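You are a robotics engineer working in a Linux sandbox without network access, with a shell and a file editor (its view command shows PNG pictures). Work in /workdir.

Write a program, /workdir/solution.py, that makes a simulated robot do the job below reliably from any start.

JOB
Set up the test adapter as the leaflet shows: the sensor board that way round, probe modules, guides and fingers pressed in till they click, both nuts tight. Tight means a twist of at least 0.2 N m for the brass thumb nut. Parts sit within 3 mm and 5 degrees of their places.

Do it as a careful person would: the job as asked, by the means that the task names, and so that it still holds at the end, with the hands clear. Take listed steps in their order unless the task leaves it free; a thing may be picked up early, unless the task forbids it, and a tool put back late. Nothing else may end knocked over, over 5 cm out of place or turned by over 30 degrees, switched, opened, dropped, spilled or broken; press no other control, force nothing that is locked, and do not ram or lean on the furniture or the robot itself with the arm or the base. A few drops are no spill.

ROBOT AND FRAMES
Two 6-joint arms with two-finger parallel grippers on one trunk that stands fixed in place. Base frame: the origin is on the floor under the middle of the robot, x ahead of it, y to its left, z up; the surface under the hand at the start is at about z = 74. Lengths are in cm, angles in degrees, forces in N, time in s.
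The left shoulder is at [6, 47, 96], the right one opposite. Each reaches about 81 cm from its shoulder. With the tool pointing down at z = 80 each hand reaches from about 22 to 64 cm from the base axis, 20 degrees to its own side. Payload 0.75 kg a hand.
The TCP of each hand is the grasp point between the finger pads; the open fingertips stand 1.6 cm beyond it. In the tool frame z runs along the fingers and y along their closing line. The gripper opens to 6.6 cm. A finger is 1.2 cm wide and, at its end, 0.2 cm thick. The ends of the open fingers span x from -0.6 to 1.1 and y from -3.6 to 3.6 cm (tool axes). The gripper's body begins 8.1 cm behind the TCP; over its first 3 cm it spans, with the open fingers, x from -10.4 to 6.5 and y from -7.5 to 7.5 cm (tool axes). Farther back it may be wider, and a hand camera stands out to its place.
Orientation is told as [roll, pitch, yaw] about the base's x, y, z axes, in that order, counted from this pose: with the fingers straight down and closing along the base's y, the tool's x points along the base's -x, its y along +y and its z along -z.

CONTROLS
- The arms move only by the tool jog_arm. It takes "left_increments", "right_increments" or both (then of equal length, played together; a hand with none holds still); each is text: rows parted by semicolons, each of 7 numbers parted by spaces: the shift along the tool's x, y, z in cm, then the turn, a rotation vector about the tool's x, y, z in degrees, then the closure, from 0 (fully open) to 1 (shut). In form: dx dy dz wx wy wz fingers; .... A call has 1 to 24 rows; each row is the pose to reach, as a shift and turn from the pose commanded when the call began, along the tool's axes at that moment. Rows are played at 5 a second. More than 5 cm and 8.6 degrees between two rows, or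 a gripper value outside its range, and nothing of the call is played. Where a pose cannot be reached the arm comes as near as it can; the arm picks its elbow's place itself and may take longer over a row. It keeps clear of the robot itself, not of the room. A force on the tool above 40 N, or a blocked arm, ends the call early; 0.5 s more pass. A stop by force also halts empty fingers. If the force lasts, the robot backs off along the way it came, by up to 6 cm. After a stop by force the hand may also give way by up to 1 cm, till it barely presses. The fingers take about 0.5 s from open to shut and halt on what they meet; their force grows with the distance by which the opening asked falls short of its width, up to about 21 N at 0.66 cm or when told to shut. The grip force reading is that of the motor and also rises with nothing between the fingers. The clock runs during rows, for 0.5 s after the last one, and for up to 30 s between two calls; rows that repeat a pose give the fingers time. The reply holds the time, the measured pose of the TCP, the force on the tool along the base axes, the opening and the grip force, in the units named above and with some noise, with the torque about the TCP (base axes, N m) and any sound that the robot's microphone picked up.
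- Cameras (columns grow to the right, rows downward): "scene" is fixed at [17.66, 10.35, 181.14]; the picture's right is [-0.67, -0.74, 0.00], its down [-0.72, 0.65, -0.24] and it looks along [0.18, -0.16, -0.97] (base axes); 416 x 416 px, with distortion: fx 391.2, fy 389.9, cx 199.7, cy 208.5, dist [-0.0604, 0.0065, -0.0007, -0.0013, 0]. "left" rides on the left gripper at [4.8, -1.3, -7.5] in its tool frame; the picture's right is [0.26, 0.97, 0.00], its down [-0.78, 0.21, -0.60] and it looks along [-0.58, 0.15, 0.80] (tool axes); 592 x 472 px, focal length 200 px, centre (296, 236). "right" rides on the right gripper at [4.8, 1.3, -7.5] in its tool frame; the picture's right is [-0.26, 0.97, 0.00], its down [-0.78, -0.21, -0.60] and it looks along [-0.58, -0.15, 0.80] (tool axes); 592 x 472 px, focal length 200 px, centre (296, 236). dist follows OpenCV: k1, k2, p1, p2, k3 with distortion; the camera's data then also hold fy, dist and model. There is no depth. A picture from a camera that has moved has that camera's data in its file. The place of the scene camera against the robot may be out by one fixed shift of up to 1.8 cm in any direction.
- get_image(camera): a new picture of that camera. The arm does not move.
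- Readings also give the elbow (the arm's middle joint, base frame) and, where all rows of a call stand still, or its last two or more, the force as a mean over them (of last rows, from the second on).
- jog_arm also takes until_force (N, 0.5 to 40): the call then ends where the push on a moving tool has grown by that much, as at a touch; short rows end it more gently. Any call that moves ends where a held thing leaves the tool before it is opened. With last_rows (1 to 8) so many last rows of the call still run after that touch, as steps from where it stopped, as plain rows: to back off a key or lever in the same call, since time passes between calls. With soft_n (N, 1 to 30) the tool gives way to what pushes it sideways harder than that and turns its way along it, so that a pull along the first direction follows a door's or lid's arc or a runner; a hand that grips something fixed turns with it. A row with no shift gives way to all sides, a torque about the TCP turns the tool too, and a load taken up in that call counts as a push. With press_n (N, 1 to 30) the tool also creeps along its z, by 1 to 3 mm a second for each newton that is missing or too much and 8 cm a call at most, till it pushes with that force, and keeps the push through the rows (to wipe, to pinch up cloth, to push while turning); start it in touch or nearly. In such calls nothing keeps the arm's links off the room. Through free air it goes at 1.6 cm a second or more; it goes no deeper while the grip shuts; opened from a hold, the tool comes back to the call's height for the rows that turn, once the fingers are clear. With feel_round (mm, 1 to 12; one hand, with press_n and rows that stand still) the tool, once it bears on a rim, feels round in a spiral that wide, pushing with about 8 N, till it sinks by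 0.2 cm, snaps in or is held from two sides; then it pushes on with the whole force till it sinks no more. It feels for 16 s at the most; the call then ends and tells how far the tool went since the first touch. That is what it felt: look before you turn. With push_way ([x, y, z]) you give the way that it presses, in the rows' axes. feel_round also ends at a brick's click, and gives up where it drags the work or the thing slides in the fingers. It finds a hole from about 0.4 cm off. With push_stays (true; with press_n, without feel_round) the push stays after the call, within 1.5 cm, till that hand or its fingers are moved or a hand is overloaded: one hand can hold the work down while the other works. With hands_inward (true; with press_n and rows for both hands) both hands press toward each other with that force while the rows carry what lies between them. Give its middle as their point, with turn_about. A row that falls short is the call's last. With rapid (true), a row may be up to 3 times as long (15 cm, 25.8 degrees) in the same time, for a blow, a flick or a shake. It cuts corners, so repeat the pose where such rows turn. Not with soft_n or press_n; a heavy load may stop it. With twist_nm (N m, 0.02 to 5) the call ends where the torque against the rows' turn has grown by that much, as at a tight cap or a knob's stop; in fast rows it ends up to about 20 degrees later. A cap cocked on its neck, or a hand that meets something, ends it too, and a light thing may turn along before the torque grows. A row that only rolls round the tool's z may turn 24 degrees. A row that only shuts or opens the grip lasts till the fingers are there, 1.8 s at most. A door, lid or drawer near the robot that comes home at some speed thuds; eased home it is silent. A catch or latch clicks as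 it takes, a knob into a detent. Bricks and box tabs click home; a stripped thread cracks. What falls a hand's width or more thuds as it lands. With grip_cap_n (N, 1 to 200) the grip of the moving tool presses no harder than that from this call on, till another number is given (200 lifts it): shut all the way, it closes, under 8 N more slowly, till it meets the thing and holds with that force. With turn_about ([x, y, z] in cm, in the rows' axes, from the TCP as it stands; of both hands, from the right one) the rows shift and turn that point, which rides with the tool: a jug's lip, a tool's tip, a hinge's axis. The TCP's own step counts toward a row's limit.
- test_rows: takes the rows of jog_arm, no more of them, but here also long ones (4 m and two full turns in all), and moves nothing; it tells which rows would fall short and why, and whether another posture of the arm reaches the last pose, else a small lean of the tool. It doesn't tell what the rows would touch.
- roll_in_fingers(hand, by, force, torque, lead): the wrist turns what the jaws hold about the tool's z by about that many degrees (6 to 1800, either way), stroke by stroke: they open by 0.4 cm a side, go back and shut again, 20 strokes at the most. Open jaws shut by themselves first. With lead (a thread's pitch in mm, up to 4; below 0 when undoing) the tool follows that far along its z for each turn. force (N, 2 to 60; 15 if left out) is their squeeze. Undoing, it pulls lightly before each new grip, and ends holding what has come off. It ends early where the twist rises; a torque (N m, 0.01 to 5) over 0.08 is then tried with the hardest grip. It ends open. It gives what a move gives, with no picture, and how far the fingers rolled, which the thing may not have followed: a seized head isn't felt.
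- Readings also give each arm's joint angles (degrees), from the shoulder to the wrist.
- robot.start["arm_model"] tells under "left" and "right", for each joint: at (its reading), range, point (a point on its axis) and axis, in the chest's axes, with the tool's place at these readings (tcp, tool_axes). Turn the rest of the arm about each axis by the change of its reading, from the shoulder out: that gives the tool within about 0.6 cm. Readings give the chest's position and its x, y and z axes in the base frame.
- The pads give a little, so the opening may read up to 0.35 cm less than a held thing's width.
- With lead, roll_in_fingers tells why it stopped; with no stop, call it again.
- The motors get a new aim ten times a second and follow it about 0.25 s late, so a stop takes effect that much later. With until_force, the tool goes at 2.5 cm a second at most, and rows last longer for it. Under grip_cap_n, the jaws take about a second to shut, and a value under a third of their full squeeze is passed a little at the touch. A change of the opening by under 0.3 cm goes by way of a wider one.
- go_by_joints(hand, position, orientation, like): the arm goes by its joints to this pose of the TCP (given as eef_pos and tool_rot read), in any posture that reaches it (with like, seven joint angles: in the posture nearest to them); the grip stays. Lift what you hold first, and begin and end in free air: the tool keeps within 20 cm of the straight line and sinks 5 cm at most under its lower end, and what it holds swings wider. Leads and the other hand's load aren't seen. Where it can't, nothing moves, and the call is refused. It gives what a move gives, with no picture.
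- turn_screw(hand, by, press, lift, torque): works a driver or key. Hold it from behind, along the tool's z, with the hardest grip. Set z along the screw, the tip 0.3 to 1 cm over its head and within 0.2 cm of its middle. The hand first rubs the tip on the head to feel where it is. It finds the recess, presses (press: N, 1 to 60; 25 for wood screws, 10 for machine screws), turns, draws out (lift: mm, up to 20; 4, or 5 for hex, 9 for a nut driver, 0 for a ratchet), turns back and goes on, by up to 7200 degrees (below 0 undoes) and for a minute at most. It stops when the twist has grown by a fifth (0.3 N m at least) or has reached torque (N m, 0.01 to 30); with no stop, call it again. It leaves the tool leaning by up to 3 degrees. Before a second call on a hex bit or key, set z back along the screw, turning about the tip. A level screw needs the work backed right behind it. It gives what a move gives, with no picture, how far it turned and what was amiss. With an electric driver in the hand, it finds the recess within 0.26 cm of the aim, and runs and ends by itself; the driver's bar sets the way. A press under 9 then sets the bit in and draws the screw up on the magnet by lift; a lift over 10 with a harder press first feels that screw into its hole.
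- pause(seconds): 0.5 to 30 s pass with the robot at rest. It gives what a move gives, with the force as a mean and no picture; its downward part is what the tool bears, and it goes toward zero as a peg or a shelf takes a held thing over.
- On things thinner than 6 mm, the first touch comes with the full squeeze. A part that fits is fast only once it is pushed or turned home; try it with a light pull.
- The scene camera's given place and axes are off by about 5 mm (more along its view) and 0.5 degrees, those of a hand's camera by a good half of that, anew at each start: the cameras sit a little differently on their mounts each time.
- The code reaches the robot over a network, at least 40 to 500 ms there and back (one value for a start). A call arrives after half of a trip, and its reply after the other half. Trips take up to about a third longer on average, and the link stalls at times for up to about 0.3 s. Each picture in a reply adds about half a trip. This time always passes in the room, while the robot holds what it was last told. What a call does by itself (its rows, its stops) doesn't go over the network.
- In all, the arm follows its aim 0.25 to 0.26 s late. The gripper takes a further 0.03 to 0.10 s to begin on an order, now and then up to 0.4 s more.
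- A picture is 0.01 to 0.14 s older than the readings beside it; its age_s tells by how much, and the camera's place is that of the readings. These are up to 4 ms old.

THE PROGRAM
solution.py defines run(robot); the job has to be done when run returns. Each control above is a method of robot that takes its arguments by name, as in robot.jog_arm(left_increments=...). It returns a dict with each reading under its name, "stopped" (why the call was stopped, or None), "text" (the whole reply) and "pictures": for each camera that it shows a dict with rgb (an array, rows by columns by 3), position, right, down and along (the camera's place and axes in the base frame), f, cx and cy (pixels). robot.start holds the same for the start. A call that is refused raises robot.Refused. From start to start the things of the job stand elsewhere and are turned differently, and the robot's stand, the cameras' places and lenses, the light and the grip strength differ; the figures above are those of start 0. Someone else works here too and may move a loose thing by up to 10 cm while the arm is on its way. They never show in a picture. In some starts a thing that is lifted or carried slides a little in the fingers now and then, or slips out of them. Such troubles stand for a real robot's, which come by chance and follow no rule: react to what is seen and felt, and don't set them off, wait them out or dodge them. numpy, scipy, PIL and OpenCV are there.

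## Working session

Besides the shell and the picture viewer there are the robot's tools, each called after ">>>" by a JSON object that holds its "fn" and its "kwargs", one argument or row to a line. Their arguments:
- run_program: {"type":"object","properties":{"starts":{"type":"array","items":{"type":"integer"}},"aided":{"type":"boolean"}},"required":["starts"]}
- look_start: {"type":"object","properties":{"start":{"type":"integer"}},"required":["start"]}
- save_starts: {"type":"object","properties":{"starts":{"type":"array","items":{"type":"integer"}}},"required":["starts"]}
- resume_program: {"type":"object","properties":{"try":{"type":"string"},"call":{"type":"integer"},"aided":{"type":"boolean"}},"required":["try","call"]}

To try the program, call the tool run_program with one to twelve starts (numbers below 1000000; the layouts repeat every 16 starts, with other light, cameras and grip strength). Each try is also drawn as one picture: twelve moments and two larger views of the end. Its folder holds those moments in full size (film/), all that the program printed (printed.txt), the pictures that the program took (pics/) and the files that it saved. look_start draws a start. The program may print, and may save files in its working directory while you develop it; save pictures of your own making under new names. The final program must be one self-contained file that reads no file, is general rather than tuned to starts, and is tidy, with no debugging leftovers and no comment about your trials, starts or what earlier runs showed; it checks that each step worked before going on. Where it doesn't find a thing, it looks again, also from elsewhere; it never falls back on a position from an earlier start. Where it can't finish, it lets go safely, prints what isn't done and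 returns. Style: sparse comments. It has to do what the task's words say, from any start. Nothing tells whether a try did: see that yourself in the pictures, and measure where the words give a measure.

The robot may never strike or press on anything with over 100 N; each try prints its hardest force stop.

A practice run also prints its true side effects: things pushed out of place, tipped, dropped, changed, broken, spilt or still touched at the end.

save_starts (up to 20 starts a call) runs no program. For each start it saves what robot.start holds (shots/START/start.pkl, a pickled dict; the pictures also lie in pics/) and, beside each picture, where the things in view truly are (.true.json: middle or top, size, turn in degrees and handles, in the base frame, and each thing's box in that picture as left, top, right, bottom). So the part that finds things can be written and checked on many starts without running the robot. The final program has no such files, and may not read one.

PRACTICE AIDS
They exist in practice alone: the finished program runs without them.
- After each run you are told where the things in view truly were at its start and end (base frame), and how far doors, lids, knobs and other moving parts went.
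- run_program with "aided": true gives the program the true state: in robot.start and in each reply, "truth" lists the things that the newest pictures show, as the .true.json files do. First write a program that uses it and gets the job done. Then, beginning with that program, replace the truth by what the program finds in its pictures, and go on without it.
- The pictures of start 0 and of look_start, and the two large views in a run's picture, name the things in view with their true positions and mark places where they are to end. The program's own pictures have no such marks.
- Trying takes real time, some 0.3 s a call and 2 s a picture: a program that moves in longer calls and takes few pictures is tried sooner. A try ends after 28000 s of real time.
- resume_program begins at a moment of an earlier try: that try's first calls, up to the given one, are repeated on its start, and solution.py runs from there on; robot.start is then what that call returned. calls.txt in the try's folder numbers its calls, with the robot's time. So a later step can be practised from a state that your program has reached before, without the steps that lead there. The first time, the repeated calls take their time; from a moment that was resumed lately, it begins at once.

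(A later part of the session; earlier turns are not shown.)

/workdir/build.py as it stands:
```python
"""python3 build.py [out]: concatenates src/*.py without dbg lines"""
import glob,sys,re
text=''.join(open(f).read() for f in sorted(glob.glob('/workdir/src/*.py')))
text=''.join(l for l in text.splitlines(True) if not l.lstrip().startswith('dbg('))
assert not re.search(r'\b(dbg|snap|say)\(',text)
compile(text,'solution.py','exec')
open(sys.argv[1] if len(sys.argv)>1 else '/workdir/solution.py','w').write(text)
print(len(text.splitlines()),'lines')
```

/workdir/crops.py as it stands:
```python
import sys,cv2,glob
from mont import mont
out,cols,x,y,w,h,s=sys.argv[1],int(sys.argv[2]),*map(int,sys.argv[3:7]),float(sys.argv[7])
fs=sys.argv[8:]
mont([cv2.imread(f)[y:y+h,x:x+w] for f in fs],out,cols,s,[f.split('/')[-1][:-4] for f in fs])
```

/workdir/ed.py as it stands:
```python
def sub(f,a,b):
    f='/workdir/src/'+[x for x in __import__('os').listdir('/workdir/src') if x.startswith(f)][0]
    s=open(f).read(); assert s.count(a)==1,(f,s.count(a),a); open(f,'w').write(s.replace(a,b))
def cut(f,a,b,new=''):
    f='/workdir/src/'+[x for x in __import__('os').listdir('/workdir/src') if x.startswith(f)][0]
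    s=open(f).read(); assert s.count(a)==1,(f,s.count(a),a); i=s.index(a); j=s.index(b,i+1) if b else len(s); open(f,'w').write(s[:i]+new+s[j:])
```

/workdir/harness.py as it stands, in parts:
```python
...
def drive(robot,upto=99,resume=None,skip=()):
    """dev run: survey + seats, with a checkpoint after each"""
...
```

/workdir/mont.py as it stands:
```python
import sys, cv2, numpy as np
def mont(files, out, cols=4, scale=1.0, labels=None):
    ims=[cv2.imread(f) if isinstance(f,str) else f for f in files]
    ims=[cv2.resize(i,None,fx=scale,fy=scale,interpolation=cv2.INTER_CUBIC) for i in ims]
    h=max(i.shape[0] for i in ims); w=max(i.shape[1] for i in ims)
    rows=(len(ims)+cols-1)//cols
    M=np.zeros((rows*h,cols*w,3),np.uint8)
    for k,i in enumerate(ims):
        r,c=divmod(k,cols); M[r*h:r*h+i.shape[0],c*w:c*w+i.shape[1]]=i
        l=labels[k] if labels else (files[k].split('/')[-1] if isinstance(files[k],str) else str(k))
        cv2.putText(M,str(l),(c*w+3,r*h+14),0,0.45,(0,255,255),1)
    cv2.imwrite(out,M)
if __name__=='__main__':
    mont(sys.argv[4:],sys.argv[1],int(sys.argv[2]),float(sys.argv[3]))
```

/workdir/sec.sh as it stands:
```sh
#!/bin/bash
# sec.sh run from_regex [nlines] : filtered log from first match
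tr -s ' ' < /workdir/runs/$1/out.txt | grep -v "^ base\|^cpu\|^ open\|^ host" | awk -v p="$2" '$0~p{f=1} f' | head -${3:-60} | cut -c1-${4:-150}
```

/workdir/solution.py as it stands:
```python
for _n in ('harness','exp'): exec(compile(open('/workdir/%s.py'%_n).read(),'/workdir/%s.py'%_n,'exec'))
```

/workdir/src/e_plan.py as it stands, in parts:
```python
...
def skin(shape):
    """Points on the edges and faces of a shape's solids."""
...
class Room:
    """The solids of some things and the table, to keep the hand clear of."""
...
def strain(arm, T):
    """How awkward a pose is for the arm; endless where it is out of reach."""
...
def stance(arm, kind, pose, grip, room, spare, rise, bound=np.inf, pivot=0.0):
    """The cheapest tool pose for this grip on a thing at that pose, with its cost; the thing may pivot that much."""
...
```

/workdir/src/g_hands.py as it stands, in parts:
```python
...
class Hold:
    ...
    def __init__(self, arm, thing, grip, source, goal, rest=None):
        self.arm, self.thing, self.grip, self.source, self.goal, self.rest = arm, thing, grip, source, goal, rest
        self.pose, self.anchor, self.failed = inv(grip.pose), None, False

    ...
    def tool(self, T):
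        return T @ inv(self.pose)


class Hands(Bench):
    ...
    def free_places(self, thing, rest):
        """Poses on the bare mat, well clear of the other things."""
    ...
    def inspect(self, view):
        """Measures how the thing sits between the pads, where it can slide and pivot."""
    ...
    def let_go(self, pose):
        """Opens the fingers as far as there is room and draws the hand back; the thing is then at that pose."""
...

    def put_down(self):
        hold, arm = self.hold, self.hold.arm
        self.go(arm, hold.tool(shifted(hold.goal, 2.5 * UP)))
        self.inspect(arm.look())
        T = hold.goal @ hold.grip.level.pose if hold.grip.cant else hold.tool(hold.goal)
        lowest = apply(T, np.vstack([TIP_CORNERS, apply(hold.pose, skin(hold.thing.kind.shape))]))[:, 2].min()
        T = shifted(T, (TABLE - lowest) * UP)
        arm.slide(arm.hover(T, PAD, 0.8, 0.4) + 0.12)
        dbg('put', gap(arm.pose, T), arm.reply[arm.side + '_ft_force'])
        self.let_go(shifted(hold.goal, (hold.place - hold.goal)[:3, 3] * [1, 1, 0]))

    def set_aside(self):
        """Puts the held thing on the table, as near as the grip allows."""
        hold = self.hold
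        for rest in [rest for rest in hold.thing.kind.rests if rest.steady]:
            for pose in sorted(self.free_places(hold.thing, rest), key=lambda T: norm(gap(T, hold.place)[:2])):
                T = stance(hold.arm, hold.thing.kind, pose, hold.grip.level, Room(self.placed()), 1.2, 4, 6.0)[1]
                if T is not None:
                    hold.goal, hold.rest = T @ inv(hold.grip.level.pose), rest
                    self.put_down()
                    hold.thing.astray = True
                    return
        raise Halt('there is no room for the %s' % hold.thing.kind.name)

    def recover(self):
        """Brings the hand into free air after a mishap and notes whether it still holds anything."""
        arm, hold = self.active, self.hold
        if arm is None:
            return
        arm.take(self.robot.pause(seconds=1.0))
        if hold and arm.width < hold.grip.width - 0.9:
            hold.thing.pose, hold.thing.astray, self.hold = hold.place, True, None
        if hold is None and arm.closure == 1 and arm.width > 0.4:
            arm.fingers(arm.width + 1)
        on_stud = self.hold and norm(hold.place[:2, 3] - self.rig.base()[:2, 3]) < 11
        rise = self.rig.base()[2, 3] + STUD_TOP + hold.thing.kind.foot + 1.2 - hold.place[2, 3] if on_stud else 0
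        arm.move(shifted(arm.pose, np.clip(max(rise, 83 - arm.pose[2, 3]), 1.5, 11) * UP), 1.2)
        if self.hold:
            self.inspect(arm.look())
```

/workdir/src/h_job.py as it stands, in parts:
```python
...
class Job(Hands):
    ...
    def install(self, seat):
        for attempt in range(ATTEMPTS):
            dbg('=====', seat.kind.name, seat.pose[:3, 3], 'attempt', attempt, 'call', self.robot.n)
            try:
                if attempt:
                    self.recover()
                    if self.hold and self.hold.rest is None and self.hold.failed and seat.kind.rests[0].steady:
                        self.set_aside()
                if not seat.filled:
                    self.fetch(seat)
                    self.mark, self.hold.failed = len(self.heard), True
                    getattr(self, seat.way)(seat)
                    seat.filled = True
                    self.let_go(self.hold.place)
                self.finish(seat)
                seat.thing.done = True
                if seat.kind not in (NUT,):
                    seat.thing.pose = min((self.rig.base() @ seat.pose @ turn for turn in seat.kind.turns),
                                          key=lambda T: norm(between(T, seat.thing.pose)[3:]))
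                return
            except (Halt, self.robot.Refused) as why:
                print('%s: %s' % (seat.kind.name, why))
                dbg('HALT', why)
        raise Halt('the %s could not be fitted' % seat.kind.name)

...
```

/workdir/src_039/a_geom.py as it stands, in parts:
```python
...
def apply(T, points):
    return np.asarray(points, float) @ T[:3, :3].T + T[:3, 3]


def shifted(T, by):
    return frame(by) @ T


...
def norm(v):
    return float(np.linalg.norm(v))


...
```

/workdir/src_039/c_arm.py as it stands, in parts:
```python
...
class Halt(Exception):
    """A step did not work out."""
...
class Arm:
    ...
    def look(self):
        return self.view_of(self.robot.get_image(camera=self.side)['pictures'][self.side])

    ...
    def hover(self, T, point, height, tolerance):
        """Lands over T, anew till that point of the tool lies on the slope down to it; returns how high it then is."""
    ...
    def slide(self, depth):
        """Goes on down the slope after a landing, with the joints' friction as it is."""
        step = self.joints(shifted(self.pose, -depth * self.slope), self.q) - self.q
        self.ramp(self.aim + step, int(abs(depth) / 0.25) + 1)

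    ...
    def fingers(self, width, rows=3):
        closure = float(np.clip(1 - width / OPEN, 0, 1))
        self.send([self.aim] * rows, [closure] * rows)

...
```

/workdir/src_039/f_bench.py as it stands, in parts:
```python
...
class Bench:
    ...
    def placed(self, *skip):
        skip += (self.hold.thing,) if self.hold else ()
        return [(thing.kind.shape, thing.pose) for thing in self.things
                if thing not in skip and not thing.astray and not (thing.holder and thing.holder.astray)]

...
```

```bash
cd /workdir && cat > e7.py <<'E'
from ed import *
cut('g_','    def put_down(self):','    def recover(self):','''    def put_down(self):
        """Sets the held thing on the table: level, or as it hangs if it has turned too far in the fingers."""
        hold, arm = self.hold, self.hold.arm

        def on_table():
            planned, T = hold.goal @ hold.grip.level.pose, hold.tool(hold.goal)
            if hold.grip.cant or strain(arm, T) > strain(arm, planned) + 3 or norm(gap(planned, T)[3:]) > 15:
                T = planned
            lowest = apply(T, np.vstack([TIP_CORNERS, apply(hold.pose, skin(hold.thing.kind.shape))]))[:, 2].min()
            return shifted(T, (TABLE - lowest) * UP)

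        self.go(arm, shifted(on_table(), 2.5 * UP))
        self.inspect(arm.look())
        arm.slide(arm.hover(on_table(), PAD, 0.8, 0.4) + 0.12)
        dbg('put', gap(arm.pose, on_table()), arm.reply[arm.side + '_ft_force'])
        hold.thing.astray = not hold.rest.steady or norm(gap(hold.goal, hold.place)[3:5]) > 20 + abs(hold.grip.cant)
        self.let_go(shifted(hold.goal, (hold.place - hold.goal)[:3, 3] * [1, 1, 0]))

    def set_aside(self):
        """Puts the held thing on the table, as near as the grip allows."""
        hold, room = self.hold, Room(self.placed())
        for rest in sorted(hold.thing.kind.rests, key=lambda rest: not rest.steady):
            for pose in sorted(self.free_places(hold.thing, rest), key=lambda T: norm(gap(T, hold.place)[:2])):
                T = stance(hold.arm, hold.thing.kind, pose, hold.grip.level, room, 1.2, 4, 4.0, 10.0)[1]
                if T is not None:
                    hold.goal, hold.rest = T @ inv(hold.grip.level.pose), rest
                    return self.put_down()
        raise Halt('there is no room for the %s' % hold.thing.kind.name)

''')
sub('g_','inv(grip.pose), None, False','inv(grip.pose), None, 0')
sub('h_','''                    if self.hold and self.hold.rest is None and self.hold.failed and seat.kind.rests[0].steady:
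''','''                    if self.hold and self.hold.rest is None and self.hold.tries > (not seat.kind.rests[0].steady):
''')
sub('g_','self.anchor, self.failed =','self.anchor, self.tries =')
sub('h_','self.mark, self.hold.failed = len(self.heard), True','self.mark, self.hold.tries = len(self.heard), self.hold.tries + 1')
sub('h_','seat.kind not in (NUT,)','seat.kind is not NUT')
E
python3 e7.py && cat > exp.py <<'E'
ATTEMPTS=4
def run(robot): drive(robot)
E
python3 build.py /tmp/x.py
```

```text
1997 lines
```

>>> {"fn": "run_program", "kwargs": {
  "starts": [10,11,12,13]
}}

```text
start 10: the program ran to its end; ended at 191 s after 99 calls; force stops 0; side effects: none; picture: runs/040_start10/film.png
truly, at the start (base frame, cm): white board carrier middle [39.8, 25.3, 75.8], turned -84.0 degrees; green sensor board middle [48.6, 26.2, 76.0], turned -84.0 degrees; brown bridge bar middle [56.4, 27.0, 75.7], turned -84.0 degrees; short black sleeve middle [53.6, 11.4, 74.9], turned -74.0 degrees; tall silver sleeve middle [46.6, 8.5, 75.5], turned -115.0 degrees; short black sleeve middle [54.2, -18.9, 74.9], turned -79.0 degrees; tall silver sleeve middle [51.4, -1.8, 75.5], turned -90.0 degrees; red probe module middle [37.3, -28.1, 76.1], turned -59.0 degrees; blue probe module middle [42.1, -36.4, 76.1], turned -59.0 degrees; yellow probe module middle [42.3, -25.2, 76.1], turned -59.0 degrees; yellow probe module middle [44.7, -29.3, 76.1], turned -59.0 degrees; red probe module middle [39.7, -32.3, 76.1], turned -59.0 degrees; blue probe module middle [44.6, -40.5, 76.1], turned -59.0 degrees; black board guide middle [47.1, -33.4, 75.7], turned -59.0 degrees; brass thumb nut middle [75.1, -31.2, 74.7], turned -112.0 degrees; black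 board guide middle [49.6, -37.6, 75.7], turned -59.0 degrees
truly, at the end (base frame, cm): white board carrier middle [39.8, 25.3, 75.8], turned -84.0 degrees; green sensor board middle [48.6, 26.2, 76.0], turned -84.0 degrees; brown bridge bar middle [56.4, 27.0, 75.7], turned -84.0 degrees; short black sleeve middle [53.6, 11.4, 74.9], turned -74.0 degrees; tall silver sleeve middle [46.6, 8.5, 75.5], turned -115.0 degrees; short black sleeve middle [54.2, -18.9, 74.9], turned -79.0 degrees; tall silver sleeve middle [51.4, -1.8, 75.5], turned -90.0 degrees; red probe module middle [60.7, -0.3, 76.9], turned 53.0 degrees; blue probe module middle [42.3, -36.2, 76.1], turned -59.0 degrees; yellow probe module middle [43.8, -26.7, 75.9], turned -70.0 degrees; yellow probe module middle [44.8, -29.0, 76.1], turned -59.0 degrees; red probe module middle [39.8, -32.1, 76.1], turned -58.0 degrees; blue probe module middle [44.8, -40.2, 76.1], turned -59.0 degrees; black board guide middle [47.3, -33.2, 75.7], turned -59.0 degrees; brass thumb nut middle [75.1, -31.2, 74.7], turned -112.0 degrees; black board guide middle [49.8, -37.2, 75.7], turned -59.0 degrees
red probe module: the red probe module has left the fingers
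red probe module: no grip leads the red probe module to its seat
red probe module: no grip leads the red probe module to its seat
red probe module: no grip leads the red probe module to its seat
STOPPED the red probe module could not be fitted

start 11: the program ran to its end; ended at 509 s after 297 calls; force stops 0; side effects: none; picture: runs/040_start11/film.png
truly, at the start (base frame, cm): white board carrier middle [36.2, 29.0, 75.8], turned -109.0 degrees; green sensor board middle [44.6, 26.1, 76.0], turned -109.0 degrees; brown bridge bar middle [52.0, 23.6, 75.7], turned -109.0 degrees; short black sleeve middle [47.1, -0.1, 74.9], turned -64.0 degrees; tall silver sleeve middle [49.7, 7.3, 75.5], turned -88.0 degrees; short black sleeve middle [47.8, -12.5, 74.9], turned -126.0 degrees; tall silver sleeve middle [42.3, -14.1, 75.5], turned -114.0 degrees; red probe module middle [43.9, -28.4, 76.1], turned -75.0 degrees; blue probe module middle [46.5, -37.6, 76.1], turned -75.0 degrees; yellow probe module middle [49.5, -26.8, 76.1], turned -75.0 degrees; yellow probe module middle [50.8, -31.4, 76.1], turned -75.0 degrees; red probe module middle [45.2, -33.0, 76.1], turned -75.0 degrees; blue probe module middle [47.7, -42.2, 76.1], turned -75.0 degrees; black board guide middle [52.1, -36.1, 75.7], turned -75.0 degrees; brass thumb nut middle [69.5, -37.9, 74.7], turned -86.0 degrees; black board guide middle [53.3, -40.7, 75.7], turned -75.0 degrees
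truly, at the end (base frame, cm): white board carrier middle [36.2, 29.0, 75.8], turned -109.0 degrees; green sensor board middle [44.6, 26.1, 76.0], turned -109.0 degrees; brown bridge bar middle [52.0, 23.6, 75.7], turned -109.0 degrees; short black sleeve middle [47.1, -0.1, 74.9], turned -64.0 degrees; tall silver sleeve middle [49.7, 7.3, 75.5], turned -88.0 degrees; short black sleeve middle [58.5, -13.7, 77.1], turned -135.0 degrees; tall silver sleeve middle [42.3, -14.1, 75.5], turned -114.0 degrees; red probe module middle [58.5, 0.5, 77.1], turned 92.0 degrees; blue probe module middle [58.5, -1.4, 77.1], turned 91.0 degrees; yellow probe module middle [58.5, -3.2, 77.1], turned 92.0 degrees; yellow probe module middle [58.5, -5.1, 77.1], turned -88.0 degrees; red probe module middle [58.5, -7.1, 77.2], turned -90.0 degrees; blue probe module middle [58.5, -9.0, 77.1], turned -90.0 degrees; black board guide middle [52.0, -36.1, 75.7], turned -75.0 degrees; brass thumb nut middle [69.5, -37.9, 74.7], turned -86.0 degrees; black board guide middle [53.3, -40.8, 75.7], turned -75.0 degrees
short sleeve: no grip leads the short sleeve to its seat
short sleeve: no grip leads the short sleeve to its seat
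short sleeve: no grip leads the short sleeve to its seat
short sleeve: no grip leads the short sleeve to its seat
STOPPED the short sleeve could not be fitted

start 12: the program ran to its end; ended at 1749 s after 869 calls; force stops 0; side effects: none; picture: runs/040_start12/film.png
truly, at the start (base frame, cm): white board carrier middle [38.4, 23.4, 75.8], turned -65.0 degrees; green sensor board middle [46.4, 27.2, 76.0], turned -65.0 degrees; brown bridge bar middle [53.6, 30.5, 75.7], turned -65.0 degrees; short black sleeve middle [50.5, -7.0, 74.9], turned -94.0 degrees; tall silver sleeve middle [41.5, 5.5, 75.5], turned -73.0 degrees; short black sleeve middle [50.5, 0.3, 74.9], turned -66.0 degrees; tall silver sleeve middle [39.4, -1.7, 75.5], turned -80.0 degrees; red probe module middle [35.7, -24.6, 76.1], turned -68.0 degrees; blue probe module middle [39.3, -33.5, 76.1], turned -68.0 degrees; yellow probe module middle [41.1, -22.5, 76.1], turned -68.0 degrees; yellow probe module middle [42.9, -26.9, 76.1], turned -68.0 degrees; red probe module middle [37.5, -29.1, 76.1], turned -68.0 degrees; blue probe module middle [41.1, -38.0, 76.1], turned -68.0 degrees; black board guide middle [44.7, -31.4, 75.7], turned -68.0 degrees; brass thumb nut middle [75.7, -38.4, 74.7], turned -122.0 degrees; black board guide middle [46.4, -35.8, 75.7], turned -68.0 degrees
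truly, at the end (base frame, cm): white board carrier middle [58.5, -4.2, 78.6], turned 90.0 degrees; green sensor board middle [58.5, -4.1, 79.6], turned -90.0 degrees; brown bridge bar middle [58.6, -4.2, 82.3], turned -90.0 degrees; tall silver sleeve middle [58.5, 5.3, 80.3], turned -60.0 degrees; black board guide middle [58.5, 2.7, 79.3], turned -91.0 degrees; brass thumb nut middle [58.5, 5.3, 83.5], turned 179.0 degrees; brass thumb nut middle [58.5, -13.7, 83.5], turned -96.0 degrees; white pressure finger middle [58.6, 0.0, 81.6], turned -114.0 degrees; white pressure finger middle [58.6, -8.4, 81.6], turned -91.0 degrees; orange pressure finger middle [58.5, -4.2, 82.3], turned -100.0 degrees; deep black tote middle [21.0, -86.9, 95.9], turned -90.0 degrees; parts holder middle [40.9, -30.3, 74.6], turned -68.0 degrees; plate rest middle [46.1, 27.0, 74.6], turned -65.0 degrees

start 13: the program ran to its end; ended at 112 s after 48 calls; force stops 0; side effects: none; picture: runs/040_start13/film.png
truly, at the start (base frame, cm): white board carrier middle [47.3, 30.6, 75.8], turned -94.0 degrees; green sensor board middle [56.1, 30.0, 76.0], turned -94.0 degrees; brown bridge bar middle [64.0, 29.5, 75.7], turned -94.0 degrees; short black sleeve middle [46.4, 1.1, 74.9], turned -56.0 degrees; tall silver sleeve middle [46.2, 8.4, 75.5], turned -90.0 degrees; short black sleeve middle [48.1, -3.9, 74.9], turned -117.0 degrees; tall silver sleeve middle [50.1, -12.1, 75.5], turned -126.0 degrees; red probe module middle [34.1, -28.4, 76.1], turned -55.0 degrees; blue probe module middle [39.6, -36.2, 76.1], turned -55.0 degrees; yellow probe module middle [38.8, -25.0, 76.1], turned -55.0 degrees; yellow probe module middle [41.6, -28.9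, 76.1], turned -55.0 degrees; red probe module middle [36.8, -32.3, 76.1], turned -55.0 degrees; blue probe module middle [42.4, -40.1, 76.1], turned -55.0 degrees; black board guide middle [44.4, -32.8, 75.7], turned -55.0 degrees; brass thumb nut middle [63.6, -37.7, 74.7], turned -86.0 degrees; black board guide middle [47.1, -36.8, 75.7], turned -55.0 degrees
truly, at the end (base frame, cm): white board carrier middle [47.3, 30.6, 75.8], turned -94.0 degrees; green sensor board middle [56.1, 30.0, 76.0], turned -94.0 degrees; brown bridge bar middle [64.0, 29.5, 75.7], turned -94.0 degrees; short black sleeve middle [46.4, 1.1, 74.9], turned -56.0 degrees; tall silver sleeve middle [46.2, 8.4, 75.5], turned -90.0 degrees; short black sleeve middle [48.1, -3.9, 74.9], turned -117.0 degrees; tall silver sleeve middle [50.1, -12.1, 75.5], turned -126.0 degrees; red probe module middle [34.1, -28.4, 76.1], turned -55.0 degrees; blue probe module middle [39.6, -36.2, 76.1], turned -55.0 degrees; yellow probe module middle [38.8, -25.0, 76.1], turned -55.0 degrees; yellow probe module middle [41.6, -28.9, 76.1], turned -55.0 degrees; red probe module middle [36.8, -32.3, 76.1], turned -55.0 degrees; blue probe module middle [42.4, -40.1, 76.1], turned -55.0 degrees; black board guide middle [44.4, -32.8, 75.7], turned -55.0 degrees; brass thumb nut middle [63.6, -37.7, 74.7], turned -86.0 degrees; black board guide middle [47.1, -36.8, 75.7], turned -55.0 degrees
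red probe module: no grip leads the red probe module to its seat
red probe module: no grip leads the red probe module to its seat
red probe module: no grip leads the red probe module to its seat
red probe module: no grip leads the red probe module to its seat
STOPPED the red probe module could not be fitted
```

```bash
cd /workdir; for s in 10 13; do echo "## $s"; ./sec.sh 040_start$s "^fill" 70 170 | grep -v "^ cand\|^#"; done; echo; ./sec.sh 040_start11 "===== short" 60 170
```

```text
## 10
fill [('red', np.int64(0), '1.00'), ('blu', np.int64(2), '1.00'), ('yel', np.int64(5), '1.00'), ('gui', np.int64(6), '1.00'), ('red', np.int64(1), '1.00'), ('blu', np.int
scene finger stand ['1.00']
found finger stand [ 62.92 -26.16 74. ] 22.2
fill [('whi', np.int64(0), '1.00'), ('whi', np.int64(1), '1.00'), ('ora', np.int64(2), '0.58')]
scene carrier ['0.99']
found carrier [39.4 25.8 75.2] 8.7
scene sensor board ['0.91']
found sensor board [47.98 26.16 75.2 ] 7.2
scene bar ['0.98', '0.58']
found bar [55.84 27.18 75.2 ] 5.1
scene nut ['1.00', '1.00']
found nut [ 58.04 -44.4 74. ] 0.0
scene nut ['1.00']
found nut [ 74.23 -30.89 74. ] 0.0
go right [ 46.49 -13.9 87.98] floor 81.0 least 1.00 wanted 0.90 16
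found short sleeve [ 53.57 -19.64 74.01] -0.0
go right [ 50.82 -12.02 84.69] floor 81.0 least 1.00 wanted 0.90 5
go right [ 24. -56. 100.] floor 81.0 least 1.00 wanted 0.90 22
go left [46.72 9.06 87.99] floor 81.0 least 1.00 wanted 0.90 22
found short sleeve [53.44 10.79 74. ] 0.0
found tall sleeve [46.24 7.93 74. ] -0.0
found tall sleeve [50.95 -2.45 73.99] 0.0
CHECKPOINT survey call 32 t 75.2
===== red probe module [0. 4.75 0. ] attempt 0 call 32
plan red probe module direct 4.70 ('right', 64, 43)
go left [ 24. 56. 100.] floor 81.0 least 1.00 wanted 0.90 22
## 13
fill [('red', np.int64(0), '1.00'), ('blu', np.int64(3), '0.90'), ('yel', np.int64(5), '0.97'), ('gui', np.int64(6), '1.00'), ('red', np.int64(1), '1.00'), ('blu', np.int
scene finger stand ['0.96', '0.80']
found finger stand [ 63.58 -27.36 74. ] 18.0
fill [('whi', np.int64(1), '1.00'), ('whi', np.int64(0), '1.00'), ('ora', np.int64(2), '0.39')]
scene carrier ['0.99', '0.72', '0.66']
found carrier [47.26 30.84 75.2 ] -6.0
scene sensor board ['0.88']
found sensor board [55.84 30.42 75.2 ] -3.6
scene bar ['0.98', '0.67']
found bar [63.7 29.58 75.2 ] -4.8
scene nut ['1.00', '1.00']
found nut [ 56.08 -42.65 74. ] 0.0
scene nut ['1.00']
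found nut [ 63.36 -36.73 74. ] 0.0
go right [ 46.51 -13.96 88. ] floor 81.0 least -1.60 wanted -1.70 15
found tall sleeve [ 49.88 -11.91 74. ] 0.0
go right [ 49.43 -12.7 85.52] floor 81.0 least 1.00 wanted 0.90 7
go right [ 24. -56. 100.] floor 81.0 least 1.00 wanted 0.90 21
go left [46.66 9.02 88.01] floor 81.0 least 1.00 wanted 0.90 22
found tall sleeve [45.97 8.64 74. ] -0.0
found short sleeve [46.17 1.27 74. ] -0.0
go left [ 24. 56. 100.] floor 81.0 least 1.00 wanted 0.90 22
go right [ 47.61 -32.29 88. ] floor 81.0 least 1.00 wanted 0.90 15
go right [ 58.07 -38.75 89.52] floor 81.0 least 1.00 wanted 0.90 7
found short sleeve [ 68.81 -31.73 74.01] 0.0
CHECKPOINT survey call 39 t 93.5
===== red probe module [0. 4.75 0. ] attempt 0 call 39
plan red probe module direct inf
HALT no grip leads the red probe module to its seat
===== red probe module [0. 4.75 0. ] attempt 1 call 39

===== short sleeve [ 0. -9.5 0. ] attempt 0 call 249
plan short sleeve direct 0.60 ('right', 0, 15)
go right [ 47.84 -11.95 80.29] floor 81.0 least 1.00 wanted 0.90 18
sight short sleeve share 0.93 n 40 tint 1.00 [ 0.11 0.04 0.01 -0. 0.01 -0. ] #63
 hover [0.15 0.06 1.82] slant 0.09 2.7
grip 1.56 of 1.76 [ 0.06 0.01 -0.1 ] [ 0.11 0.05 -0.11 -0.11 -0.01 0.11]
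 held 0.83 0.82 n 28 [ 0.02 0.01 -0.18 -0. 0.17 0. ] 1.56 #64
go right [ 58.71 -13.04 88.72] floor 83.5 least 1.35 wanted 1.00 13
 held 0.84 0.84 n 28 [ 0.01 0.01 -0.18 0. 0.16 0. ] 1.56 #65
 hover [-0.02 0.08 0.67] slant 0.00 1.8
 hover [-0.07 -0.07 0.32] slant 0.00 2.7
 hover [0.01 0.09 0.68] slant 0.00 3.6
land (0, 0) [0.3 0.16 0.12] 9.4 [ 0.09 -0.63 -0.09]
 push 4 0 [0.31 0.17 0.13] 4.5
 push 7 0 [0.31 0.16 0.12] 13.2
 push 6 4 [0.35 0.21 0.11] 7.1
 push 6 -4 [0.23 0.14 0.1 ] 8.2
 push 8 0 [0.24 0.14 0.09] 16.1
 held 0.87 0.87 n 29 [ 0.01 0.01 -0.18 -0.01 0.55 0. ] 1.56 #66
 seen [0.24 0.15 0.08] lean 0.1
 hover [0.05 0.06 0.81] slant 0.00 2.1
 hover [-0.01 0.04 0.43] slant 0.00 2.1
land (0, 0) [ 0.05 0.06 -0.22] 3.1 [ 0.05 -0.19 0.23]
 push 4 0 [-0.07 -0.08 -0.88] 0.6
 held 0.77 0.78 n 26 [ 0.01 0.01 -0.19 -0. 0.32 0. ] 1.56 #67
 seen [-0.07 -0.07 -0.87] lean 0.3
 lower 6.04 [-0.04 -0.05 6.13 -0.25 0.22 0.21] [-3.6, -3.0, 2.9]
 lower 4.56 [-0. -0.02 4.61 -0.18 0.23 0.11] [1.6, 0.2, 3.4]
 lower 3.07 [ 0.09 -0.03 3.16 -0.21 0.01 0.06] [0.7, 0.7, 2.4]
 lower 1.59 [-0.01 -0.04 1.72 -0.07 -0.04 0.07] [0.4, 0.8, 2.8]
 lower 0.10 [ 0.03 -0.03 0.27 0.02 -0.04 -0.09] [1.2, 1.3, 3.0]
 release 3.16 3.18 [-0.08 -0.02 -0.23 0.04 0.06 -0. ]
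examine ['0.86', '0.87'] 29 tint 1.00 [-0. 0.03 0.04 0.39 0.48 -0. ] [] #68
CHECKPOINT s6 call 288 t 489.2
===== short sleeve [0. 9.5 0. ] attempt 0 call 288
plan short sleeve direct inf
HALT no grip leads the short sleeve to its seat
===== short sleeve [0. 9.5 0. ] attempt 1 call 288
plan short sleeve direct inf
HALT no grip leads the short sleeve to its seat
===== short sleeve [0. 9.5 0. ] attempt 2 call 290
plan short sleeve direct inf
HALT no grip leads the short sleeve to its seat
===== short sleeve [0. 9.5 0. ] attempt 3 call 292
plan short sleeve direct inf
HALT no grip leads the short sleeve to its seat
STOPPED the short sleeve could not be fitted
go right [ 24. -56. 100.] floor 81.0 least 1.00 wanted 0.90 23
END calls 297
```

```bash
cd /workdir && grep -E "=====|HALT|^plan|staged|tw |release|tighten|^cpu" runs/040_start12/out.txt | tr -s ' ' | cut -c1-140 | awk '!/^cpu/ || /wall (1|2)[0-9][0-9][0-9]/' | head -130
```

```text
===== red probe module [0. 4.75 0. ] attempt 0 call 33
plan red probe module direct 5.17 ('right', 64, 47)
 release 3.10 3.12 [ 0. 0.02 0. 0.06 -0.04 -0.01]
===== blue probe module [0. 2.85 0. ] attempt 0 call 72
plan blue probe module direct 4.54 ('right', 64, 43)
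 release 3.10 3.13 [ 0.04 -0.09 -0.03 -0.26 -0.18 0.09]
===== yellow probe module [0. 0.95 0. ] attempt 0 call 104
plan yellow probe module direct 3.19 ('right', 0, 47)
 release 1.40 1.37 [-0.01 0.01 -0.01 0.07 0.11 -0.03]
===== yellow probe module [ 0. -0.95 0. ] attempt 0 call 135
plan yellow probe module direct 2.70 ('right', 0, 43)
 release 1.40 1.38 [-0.01 0.01 -0.01 0.07 0.04 -0.03]
===== red probe module [ 0. -2.85 0. ] attempt 0 call 162
plan red probe module direct 2.51 ('right', 0, 39)
 release 1.40 1.39 [ 0.06 -0.02 0.05 0.03 -0.26 -0.15]
===== blue probe module [ 0. -4.75 0. ] attempt 0 call 189
plan blue probe module direct 2.53 ('right', 0, 39)
 release 1.40 1.40 [-0.04 0.02 -0.05 0.24 0.03 -0.26]
===== short sleeve [ 0. -9.5 0. ] attempt 0 call 222
plan short sleeve direct 0.59 ('right', 0, 15)
 release 3.16 3.13 [-0.01 0.11 -0.02 0.16 -0.13 0.45]
===== short sleeve [0. 9.5 0. ] attempt 0 call 250
plan short sleeve direct 0.74 ('left', 0, 27)
 release 3.16 3.21 [-0.14 0.05 -0.41 0.2 0.51 0. ]
===== carrier [0. 0. 1.8] attempt 0 call 278
plan carrier direct 2.52 ('left', 0, 39)
 release 5.54 5.50 [-0.11 -0.08 -0.17 0.07 0.1 0.04]
===== guide [ 0. -6.83 2.6 ] attempt 0 call 314
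plan guide direct 2.44 ('right', 90, 31)
 release 4.60 4.59 [ 0.01 0. -0.01 0.06 -0.02 0.08]
===== guide [0. 6.83 2.6 ] attempt 0 call 351
plan guide direct 6.10 ('right', 69.6, 51)
 staged 0 right 0 15 0 [ 42.2 -10. 74.6] 30
 release 2.60 2.60 [ 0.01 0. -0. -0.04 -0. 0. ]
plan guide direct 2.32 ('left', -69.6, 39)
 release 4.19 4.16 [-0.08 0.08 -0.56 0.16 0.2 0.09]
===== sensor board [0. 0. 2.6] attempt 0 call 392
plan sensor board direct 3.03 ('left', -38.6, 47)
 release 5.24 5.16 [-0.02 0.02 -0.14 0.02 0.12 0.09]
===== tall sleeve [ 0. -9.5 2.6] attempt 0 call 413
plan tall sleeve direct 0.63 ('right', 0, 15)
 release 3.16 3.18 [-0.03 -0.03 -0.07 -0.12 -0. 0.06]
===== tall sleeve [0. 9.5 2.6] attempt 0 call 440
plan tall sleeve direct 0.80 ('left', 0, 27)
 release 3.16 3.18 [ 0.07 0.04 -0.1 0.14 -0.23 0.02]
===== bar [0. 0. 5.6] attempt 0 call 467
plan bar direct 7.64 ('left', 90, 55)
 release 5.00 5.00 [ 0.06 -0.03 -0.11 -0.21 -0.47 -0.07]
===== nut [ 0. -9.5 6.6] attempt 0 call 496
plan nut direct 0.62 ('right', 0, 15)
 release 3.90 3.88 [-0.07 -0. -0.25 0.03 0.12 0.01]
tighten right 15 87.4505570964919 -22.549442903508094
 tw [-0.01 -0.01 -0.03 -0.06 -0.03 0. 0.01 -0.05] peak 0.02 2.32
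 tw [-0.01 -0.05 -0.05 -0. -0.01 -0.06 -0.06 -0.05] peak 0.02 2.48
 tw [-0.02 -0.04 -0.06 -0.06 -0.05 -0.03 0. 0.05] peak 0.08 2.31
 tw [ 0.01 -0.12 0.08 0.24 0.44 0.29 0.08 0.04] peak 0.46 2.32
 tw [-0.05 0.4 0.41 0.16 -0.06 0.41 0.26 0.17] peak 0.42 2.25
cpu 58 wall 1095
===== nut [0. 9.5 6.6] attempt 0 call 621
plan nut direct 2.21 ('right', 0, 47)
 release 3.90 3.91 [-0.06 -0.01 -0.07 -0.15 0.07 0.07]
tighten left 27 -3.5254733667067697 -73.52547336670676
 tw [-0.12 -0.08 -0.04 -0.03 -0.08 -0.01] peak 0.05 2.32
 tw [-0.1 -0.08 -0.06 -0.04 -0.06 -0.1 ] peak 0.03 2.48
 tw [-0.05 0.02 -0.06 -0.04 -0.03 -0. ] peak 0.08 2.3
 tw [-0.04 -0.08 -0.09 0.02 -0.11 -0.07] peak 0.08 2.48
 tw [-0.09 -0.04 -0.11 -0.04 -0.12 -0.05] peak 0.03 2.33
 tw [-0.05 -0.01 -0.01 -0.01 0.01 0.02] peak 0.07 2.47
 tw [-0.06 -0.04 -0.02 -0.01 0.09 0.34] peak 0.39 2.3
 tw [-0.08 0.09 0.14 0.19 0.11 0.27] peak 0.32 2.35
cpu 67 wall 1524
===== white finger [0. 4.2 6.6] attempt 0 call 777
plan white finger direct 1.57 ('right', 0, 39)
 release 3.00 3.05 [ 0.01 -0.02 0.01 -0.21 -0.14 0.01]
cpu 69 wall 1591
===== orange finger [0. 0. 6.6] attempt 0 call 808
plan orange finger direct 1.15 ('right', 0, 31)
 release 3.00 3.02 [ 0.01 -0.01 -0. -0.03 -0.08 -0.04]
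cpu 72 wall 1686
===== white finger [ 0. -4.2 6.6] attempt 0 call 838
plan white finger direct 0.86 ('right', 0, 27)
 release 3.00 2.99 [ 0.02 0.03 -0. 0.06 -0.1 -0.02]
cpu 74 wall 1765
```

```bash
cd /workdir && ./sec.sh 040_start10 "===== red" 60 170; grep -h "^found\|^scene" runs/040_start1[13]/out.txt | tr -s ' '; ls runs/040_start13/s runs/040_start10/s | tr '\n' ' '
```

```text
===== red probe module [0. 4.75 0. ] attempt 0 call 32
plan red probe module direct 4.70 ('right', 64, 43)
go left [ 24. 56. 100.] floor 81.0 least 1.00 wanted 0.90 22
go right [ 35.91 -27.47 82.76] floor 81.0 least 1.00 wanted 0.90 30
sight red probe module share 0.77 n 186 tint 0.99 [ 0.34 -0.96 0.19 -0.4 -0.17 -0.35] #15
go right [ 36.68 -28.07 82.9 ] floor 0.0 least 1.00 wanted 0.90 3
sight red probe module share 0.80 n 191 tint 1.00 [ 0.01 0.03 0.03 -0.04 -0.06 0. ] #16
 hover [0.07 0.03 1.9 ] slant 0.15 3.0
grip 1.54 of 1.70 [ 0.1 -0.03 -0.05] [ 0.06 -0.09 -0.11 0.03 -0.07 -0.22]
 held 0.73 0.74 n 39 [-0.17 0. -0.2 -1.64 -0.19 -1.82] 1.54 #17
go right [57.92 -0.41 82.21] floor 81.0 least 2.03 wanted 1.00 41
 held 0.74 0.75 n 39 [-0.15 -0.01 -0.2 -1.45 -0.72 -1.64] 1.54 #18
 hover [-0.06 -0. 0.43] slant 0.09 3.6
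 hover [-0.05 -0.06 0.56] slant 0.09 3.6
 hover [-0.07 -0.05 0.21] slant 0.09 2.6
land (0, 0) [0.07 0.06 0.17] 3.4 [ 0.1 0.05 -0.07]
 push 4 0 [ 0.04 0.07 -0.03] 7.9
 push 7 0 [ 0.03 0.04 -0.07] 9.1
 push 6 4 [ 0.03 0.04 -0.07] 6.5
 push 6 -4 [ 0.01 0. -0.13] 8.3
 push 8 0 [ 0.01 -0.02 -0.16] 10.5
 held 0.65 0.67 n 27 [-0.15 -0.01 -0.19 -1.51 -0.94 -1.68] 1.54 #19
 seen [-0.08 -0. -0.19] lean 0.1
 hover [ 0.04 -0.04 0.61] slant 0.09 3.3
land (0, 0) [0.14 0.09 0.2 ] 5.9 [ 0.19 -0.26 -0.25]
 push 4 0 [0.19 0.12 0.16] 7.7
 push 7 0 [0.16 0.05 0.13] 10.1
 push 6 4 [0.19 0.07 0.14] 9.1
 push 6 -4 [0.2 0.07 0.11] 9.9
 push 8 0 [ 0.14 -0.01 0.1 ] 12.3
 held 0.36 0.52 n 20 [-0.18 0. 0.11 -0.22 -8.56 -0.23] 1.53 #20
 seen [ 0.39 0.55 -0.16] lean 7.6
 hover [0.05 0.17 0.69] slant -0.11 1.4
 hover [0.24 0.22 1.14] slant -0.11 1.7
 hover [0.02 0.08 0.73] slant -0.11 1.6
land (-0.12, 0) [0.07 0.21 0.05] 1.8 [0.32 0. 0.02]
 push 4 0 [ 0.13 0.23 -0.02] 7.3
 push 7 0 [ 0.09 0.18 -0.02] 8.0
 push 6 4 [ 0.13 0.19 -0.02] 6.6
 push 6 -4 [ 0.14 0.18 -0.03] 9.5
 push 8 0 [ 0.12 0.12 -0.04] 9.7
HALT the red probe module has left the fingers
===== red probe module [0. 4.75 0. ] attempt 1 call 83
go right [52.97 -6.43 89.5 ] floor 81.0 least 1.00 wanted 0.90 8
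 cand red probe module 0 [60.22 -0.9 76.87] score 0.89 share 0.63 n 8
 cand red probe module 3 [59.74 -1.39 78.7 ] score 0.89 share 0.45 n 13
 cand red probe module 1 [60.16 -0.54 76.94] score 0.89 share 0.89 n 21
 cand red probe module 2 [60.2 -1. 77.49] score 0.87 share 0.28 n 6
 cand red probe module 2 [59.9 -2.18 77.49] score 0.85 share 0.51 n 10
 cand red probe module 0 [59.48 -1.88 76.87] score 0.84 share 0.51 n 8
 cand red probe module 1 [59.88 -2.39 76.94] score 0.83 share 0.51 n 12
#21
go right [56.28 -5.05 85.5 ] floor 81.0 least 1.00 wanted 0.90 6
 cand red probe module 3 [59.85 -0.96 78.7 ] score 0.90 share 0.45 n 16
 cand red probe module 0 [60.17 -1.24 76.87] score 0.89 share 0.71 n 14
 cand red probe module 1 [60.12 -0.45 76.94] score 0.89 share 0.84 n 23
 cand red probe module 2 [60.61 -0.95 77.49] score 0.87 share 0.31 n 9
 cand red probe module 3 [59.34 -1.93 78.7 ] score 0.86 share 0.50 n 20
 cand red probe module 2 [59.58 -2.24 77.49] score 0.84 share 0.51 n 16
 cand red probe module 0 [59.27 -1.77 76.87] score 0.78 share 0.59 n 12
found base [59.8 -3.3 76.2] -1.2
scene leaflet ['0.89', '0.84', '0.78', '0.78', '0.73']
found leaflet [69.76 8.52 74. ] -94.2
scene tray ['1.00', '0.67', '0.66', '0.66']
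found tray [ 48.34 -34.02 74. ] 18.0
scene finger stand ['0.98']
found finger stand [ 61.3 -23.4 74. ] 0.9
scene carrier ['0.99', '0.68']
found carrier [35.8 29.1 75.2] -21.6
scene sensor board []
scene bar ['0.93']
found bar [51.7 24.36 75.2 ] -18.9
scene nut ['1.00', '0.98']
found nut [ 71.41 -41.86 74. ] 0.0
scene nut ['0.98']
found nut [ 69.68 -37.05 74. ] 0.0
found short sleeve [ 47.72 -12.04 74. ] -0.0
found tall sleeve [ 42.17 -13.69 74. ] -0.0
found tall sleeve [49.57 7.77 74. ] -0.0
found sensor board [44.23 26.6 75.18] -18.6
found short sleeve [47.09 0.26 73.96] -0.1
found base [57.52 -4.32 76.2 ] -3.0
scene leaflet ['0.84', '0.80', '0.79', '0.75', '0.73']
found leaflet [54.1 -8.82 74. ] -4.5
scene tray ['1.00', '0.75', '0.66']
found tray [ 40.6 -31.98 74. ] 30.0
scene finger stand ['0.96', '0.80']
found finger stand [ 63.58 -27.36 74. ] 18.0
scene carrier ['0.99', '0.72', '0.66']
found carrier [47.26 30.84 75.2 ] -6.0
scene sensor board ['0.88']
found sensor board [55.84 30.42 75.2 ] -3.6
scene bar ['0.98', '0.67']
found bar [63.7 29.58 75.2 ] -4.8
scene nut ['1.00', '1.00']
found nut [ 56.08 -42.65 74. ] 0.0
scene nut ['1.00']
found nut [ 63.36 -36.73 74. ] 0.0
found tall sleeve [ 49.88 -11.91 74. ] 0.0
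found tall sleeve [45.97 8.64 74. ] -0.0
found short sleeve [46.17 1.27 74. ] -0.0
found short sleeve [ 68.81 -31.73 74.01] 0.0
runs/040_start10/s: 000_scene.jpg 001_spot.jpg 002_spot.jpg 003_spot.jpg 004_spot.jpg 005_spot.jpg 006_spot.jpg 007_spot.jpg 008_spot.jpg 009_spot.jpg 010_spot.jpg 011_spot.jpg 012_spot.jpg 013_spot.jpg 014_spot.jpg 015_sight.jpg 016_sight.jpg 017_held.jpg 018_held.jpg 019_held.jpg 020_held.jpg 021_spot.jpg 022_spot.jpg  runs/040_start13/s: 000_scene.jpg 001_spot.jpg 002_spot.jpg 003_spot.jpg 004_spot.jpg 005_spot.jpg 006_spot.jpg 007_spot.jpg 008_spot.jpg 009_spot.jpg 010_spot.jpg 011_spot.jpg 012_spot.jpg 013_spot.jpg 014_spot.jpg 015_spot.jpg 016_spot.jpg 017_spot.jpg 018_spot.jpg 
```

```bash
cd /workdir && python3 - <<'E'
import cv2,numpy as np
a=[cv2.imread('runs/040_start%d/s/000_scene.jpg'%s) for s in (11,13)]
cv2.imwrite('v/a.png',np.hstack(a))
E
python3 crops.py v/b.png 4 450 200 320 300 1.3 runs/040_start10/s/01[789]*.jpg runs/040_start10/s/020*.jpg
```

```text
(no output)
```

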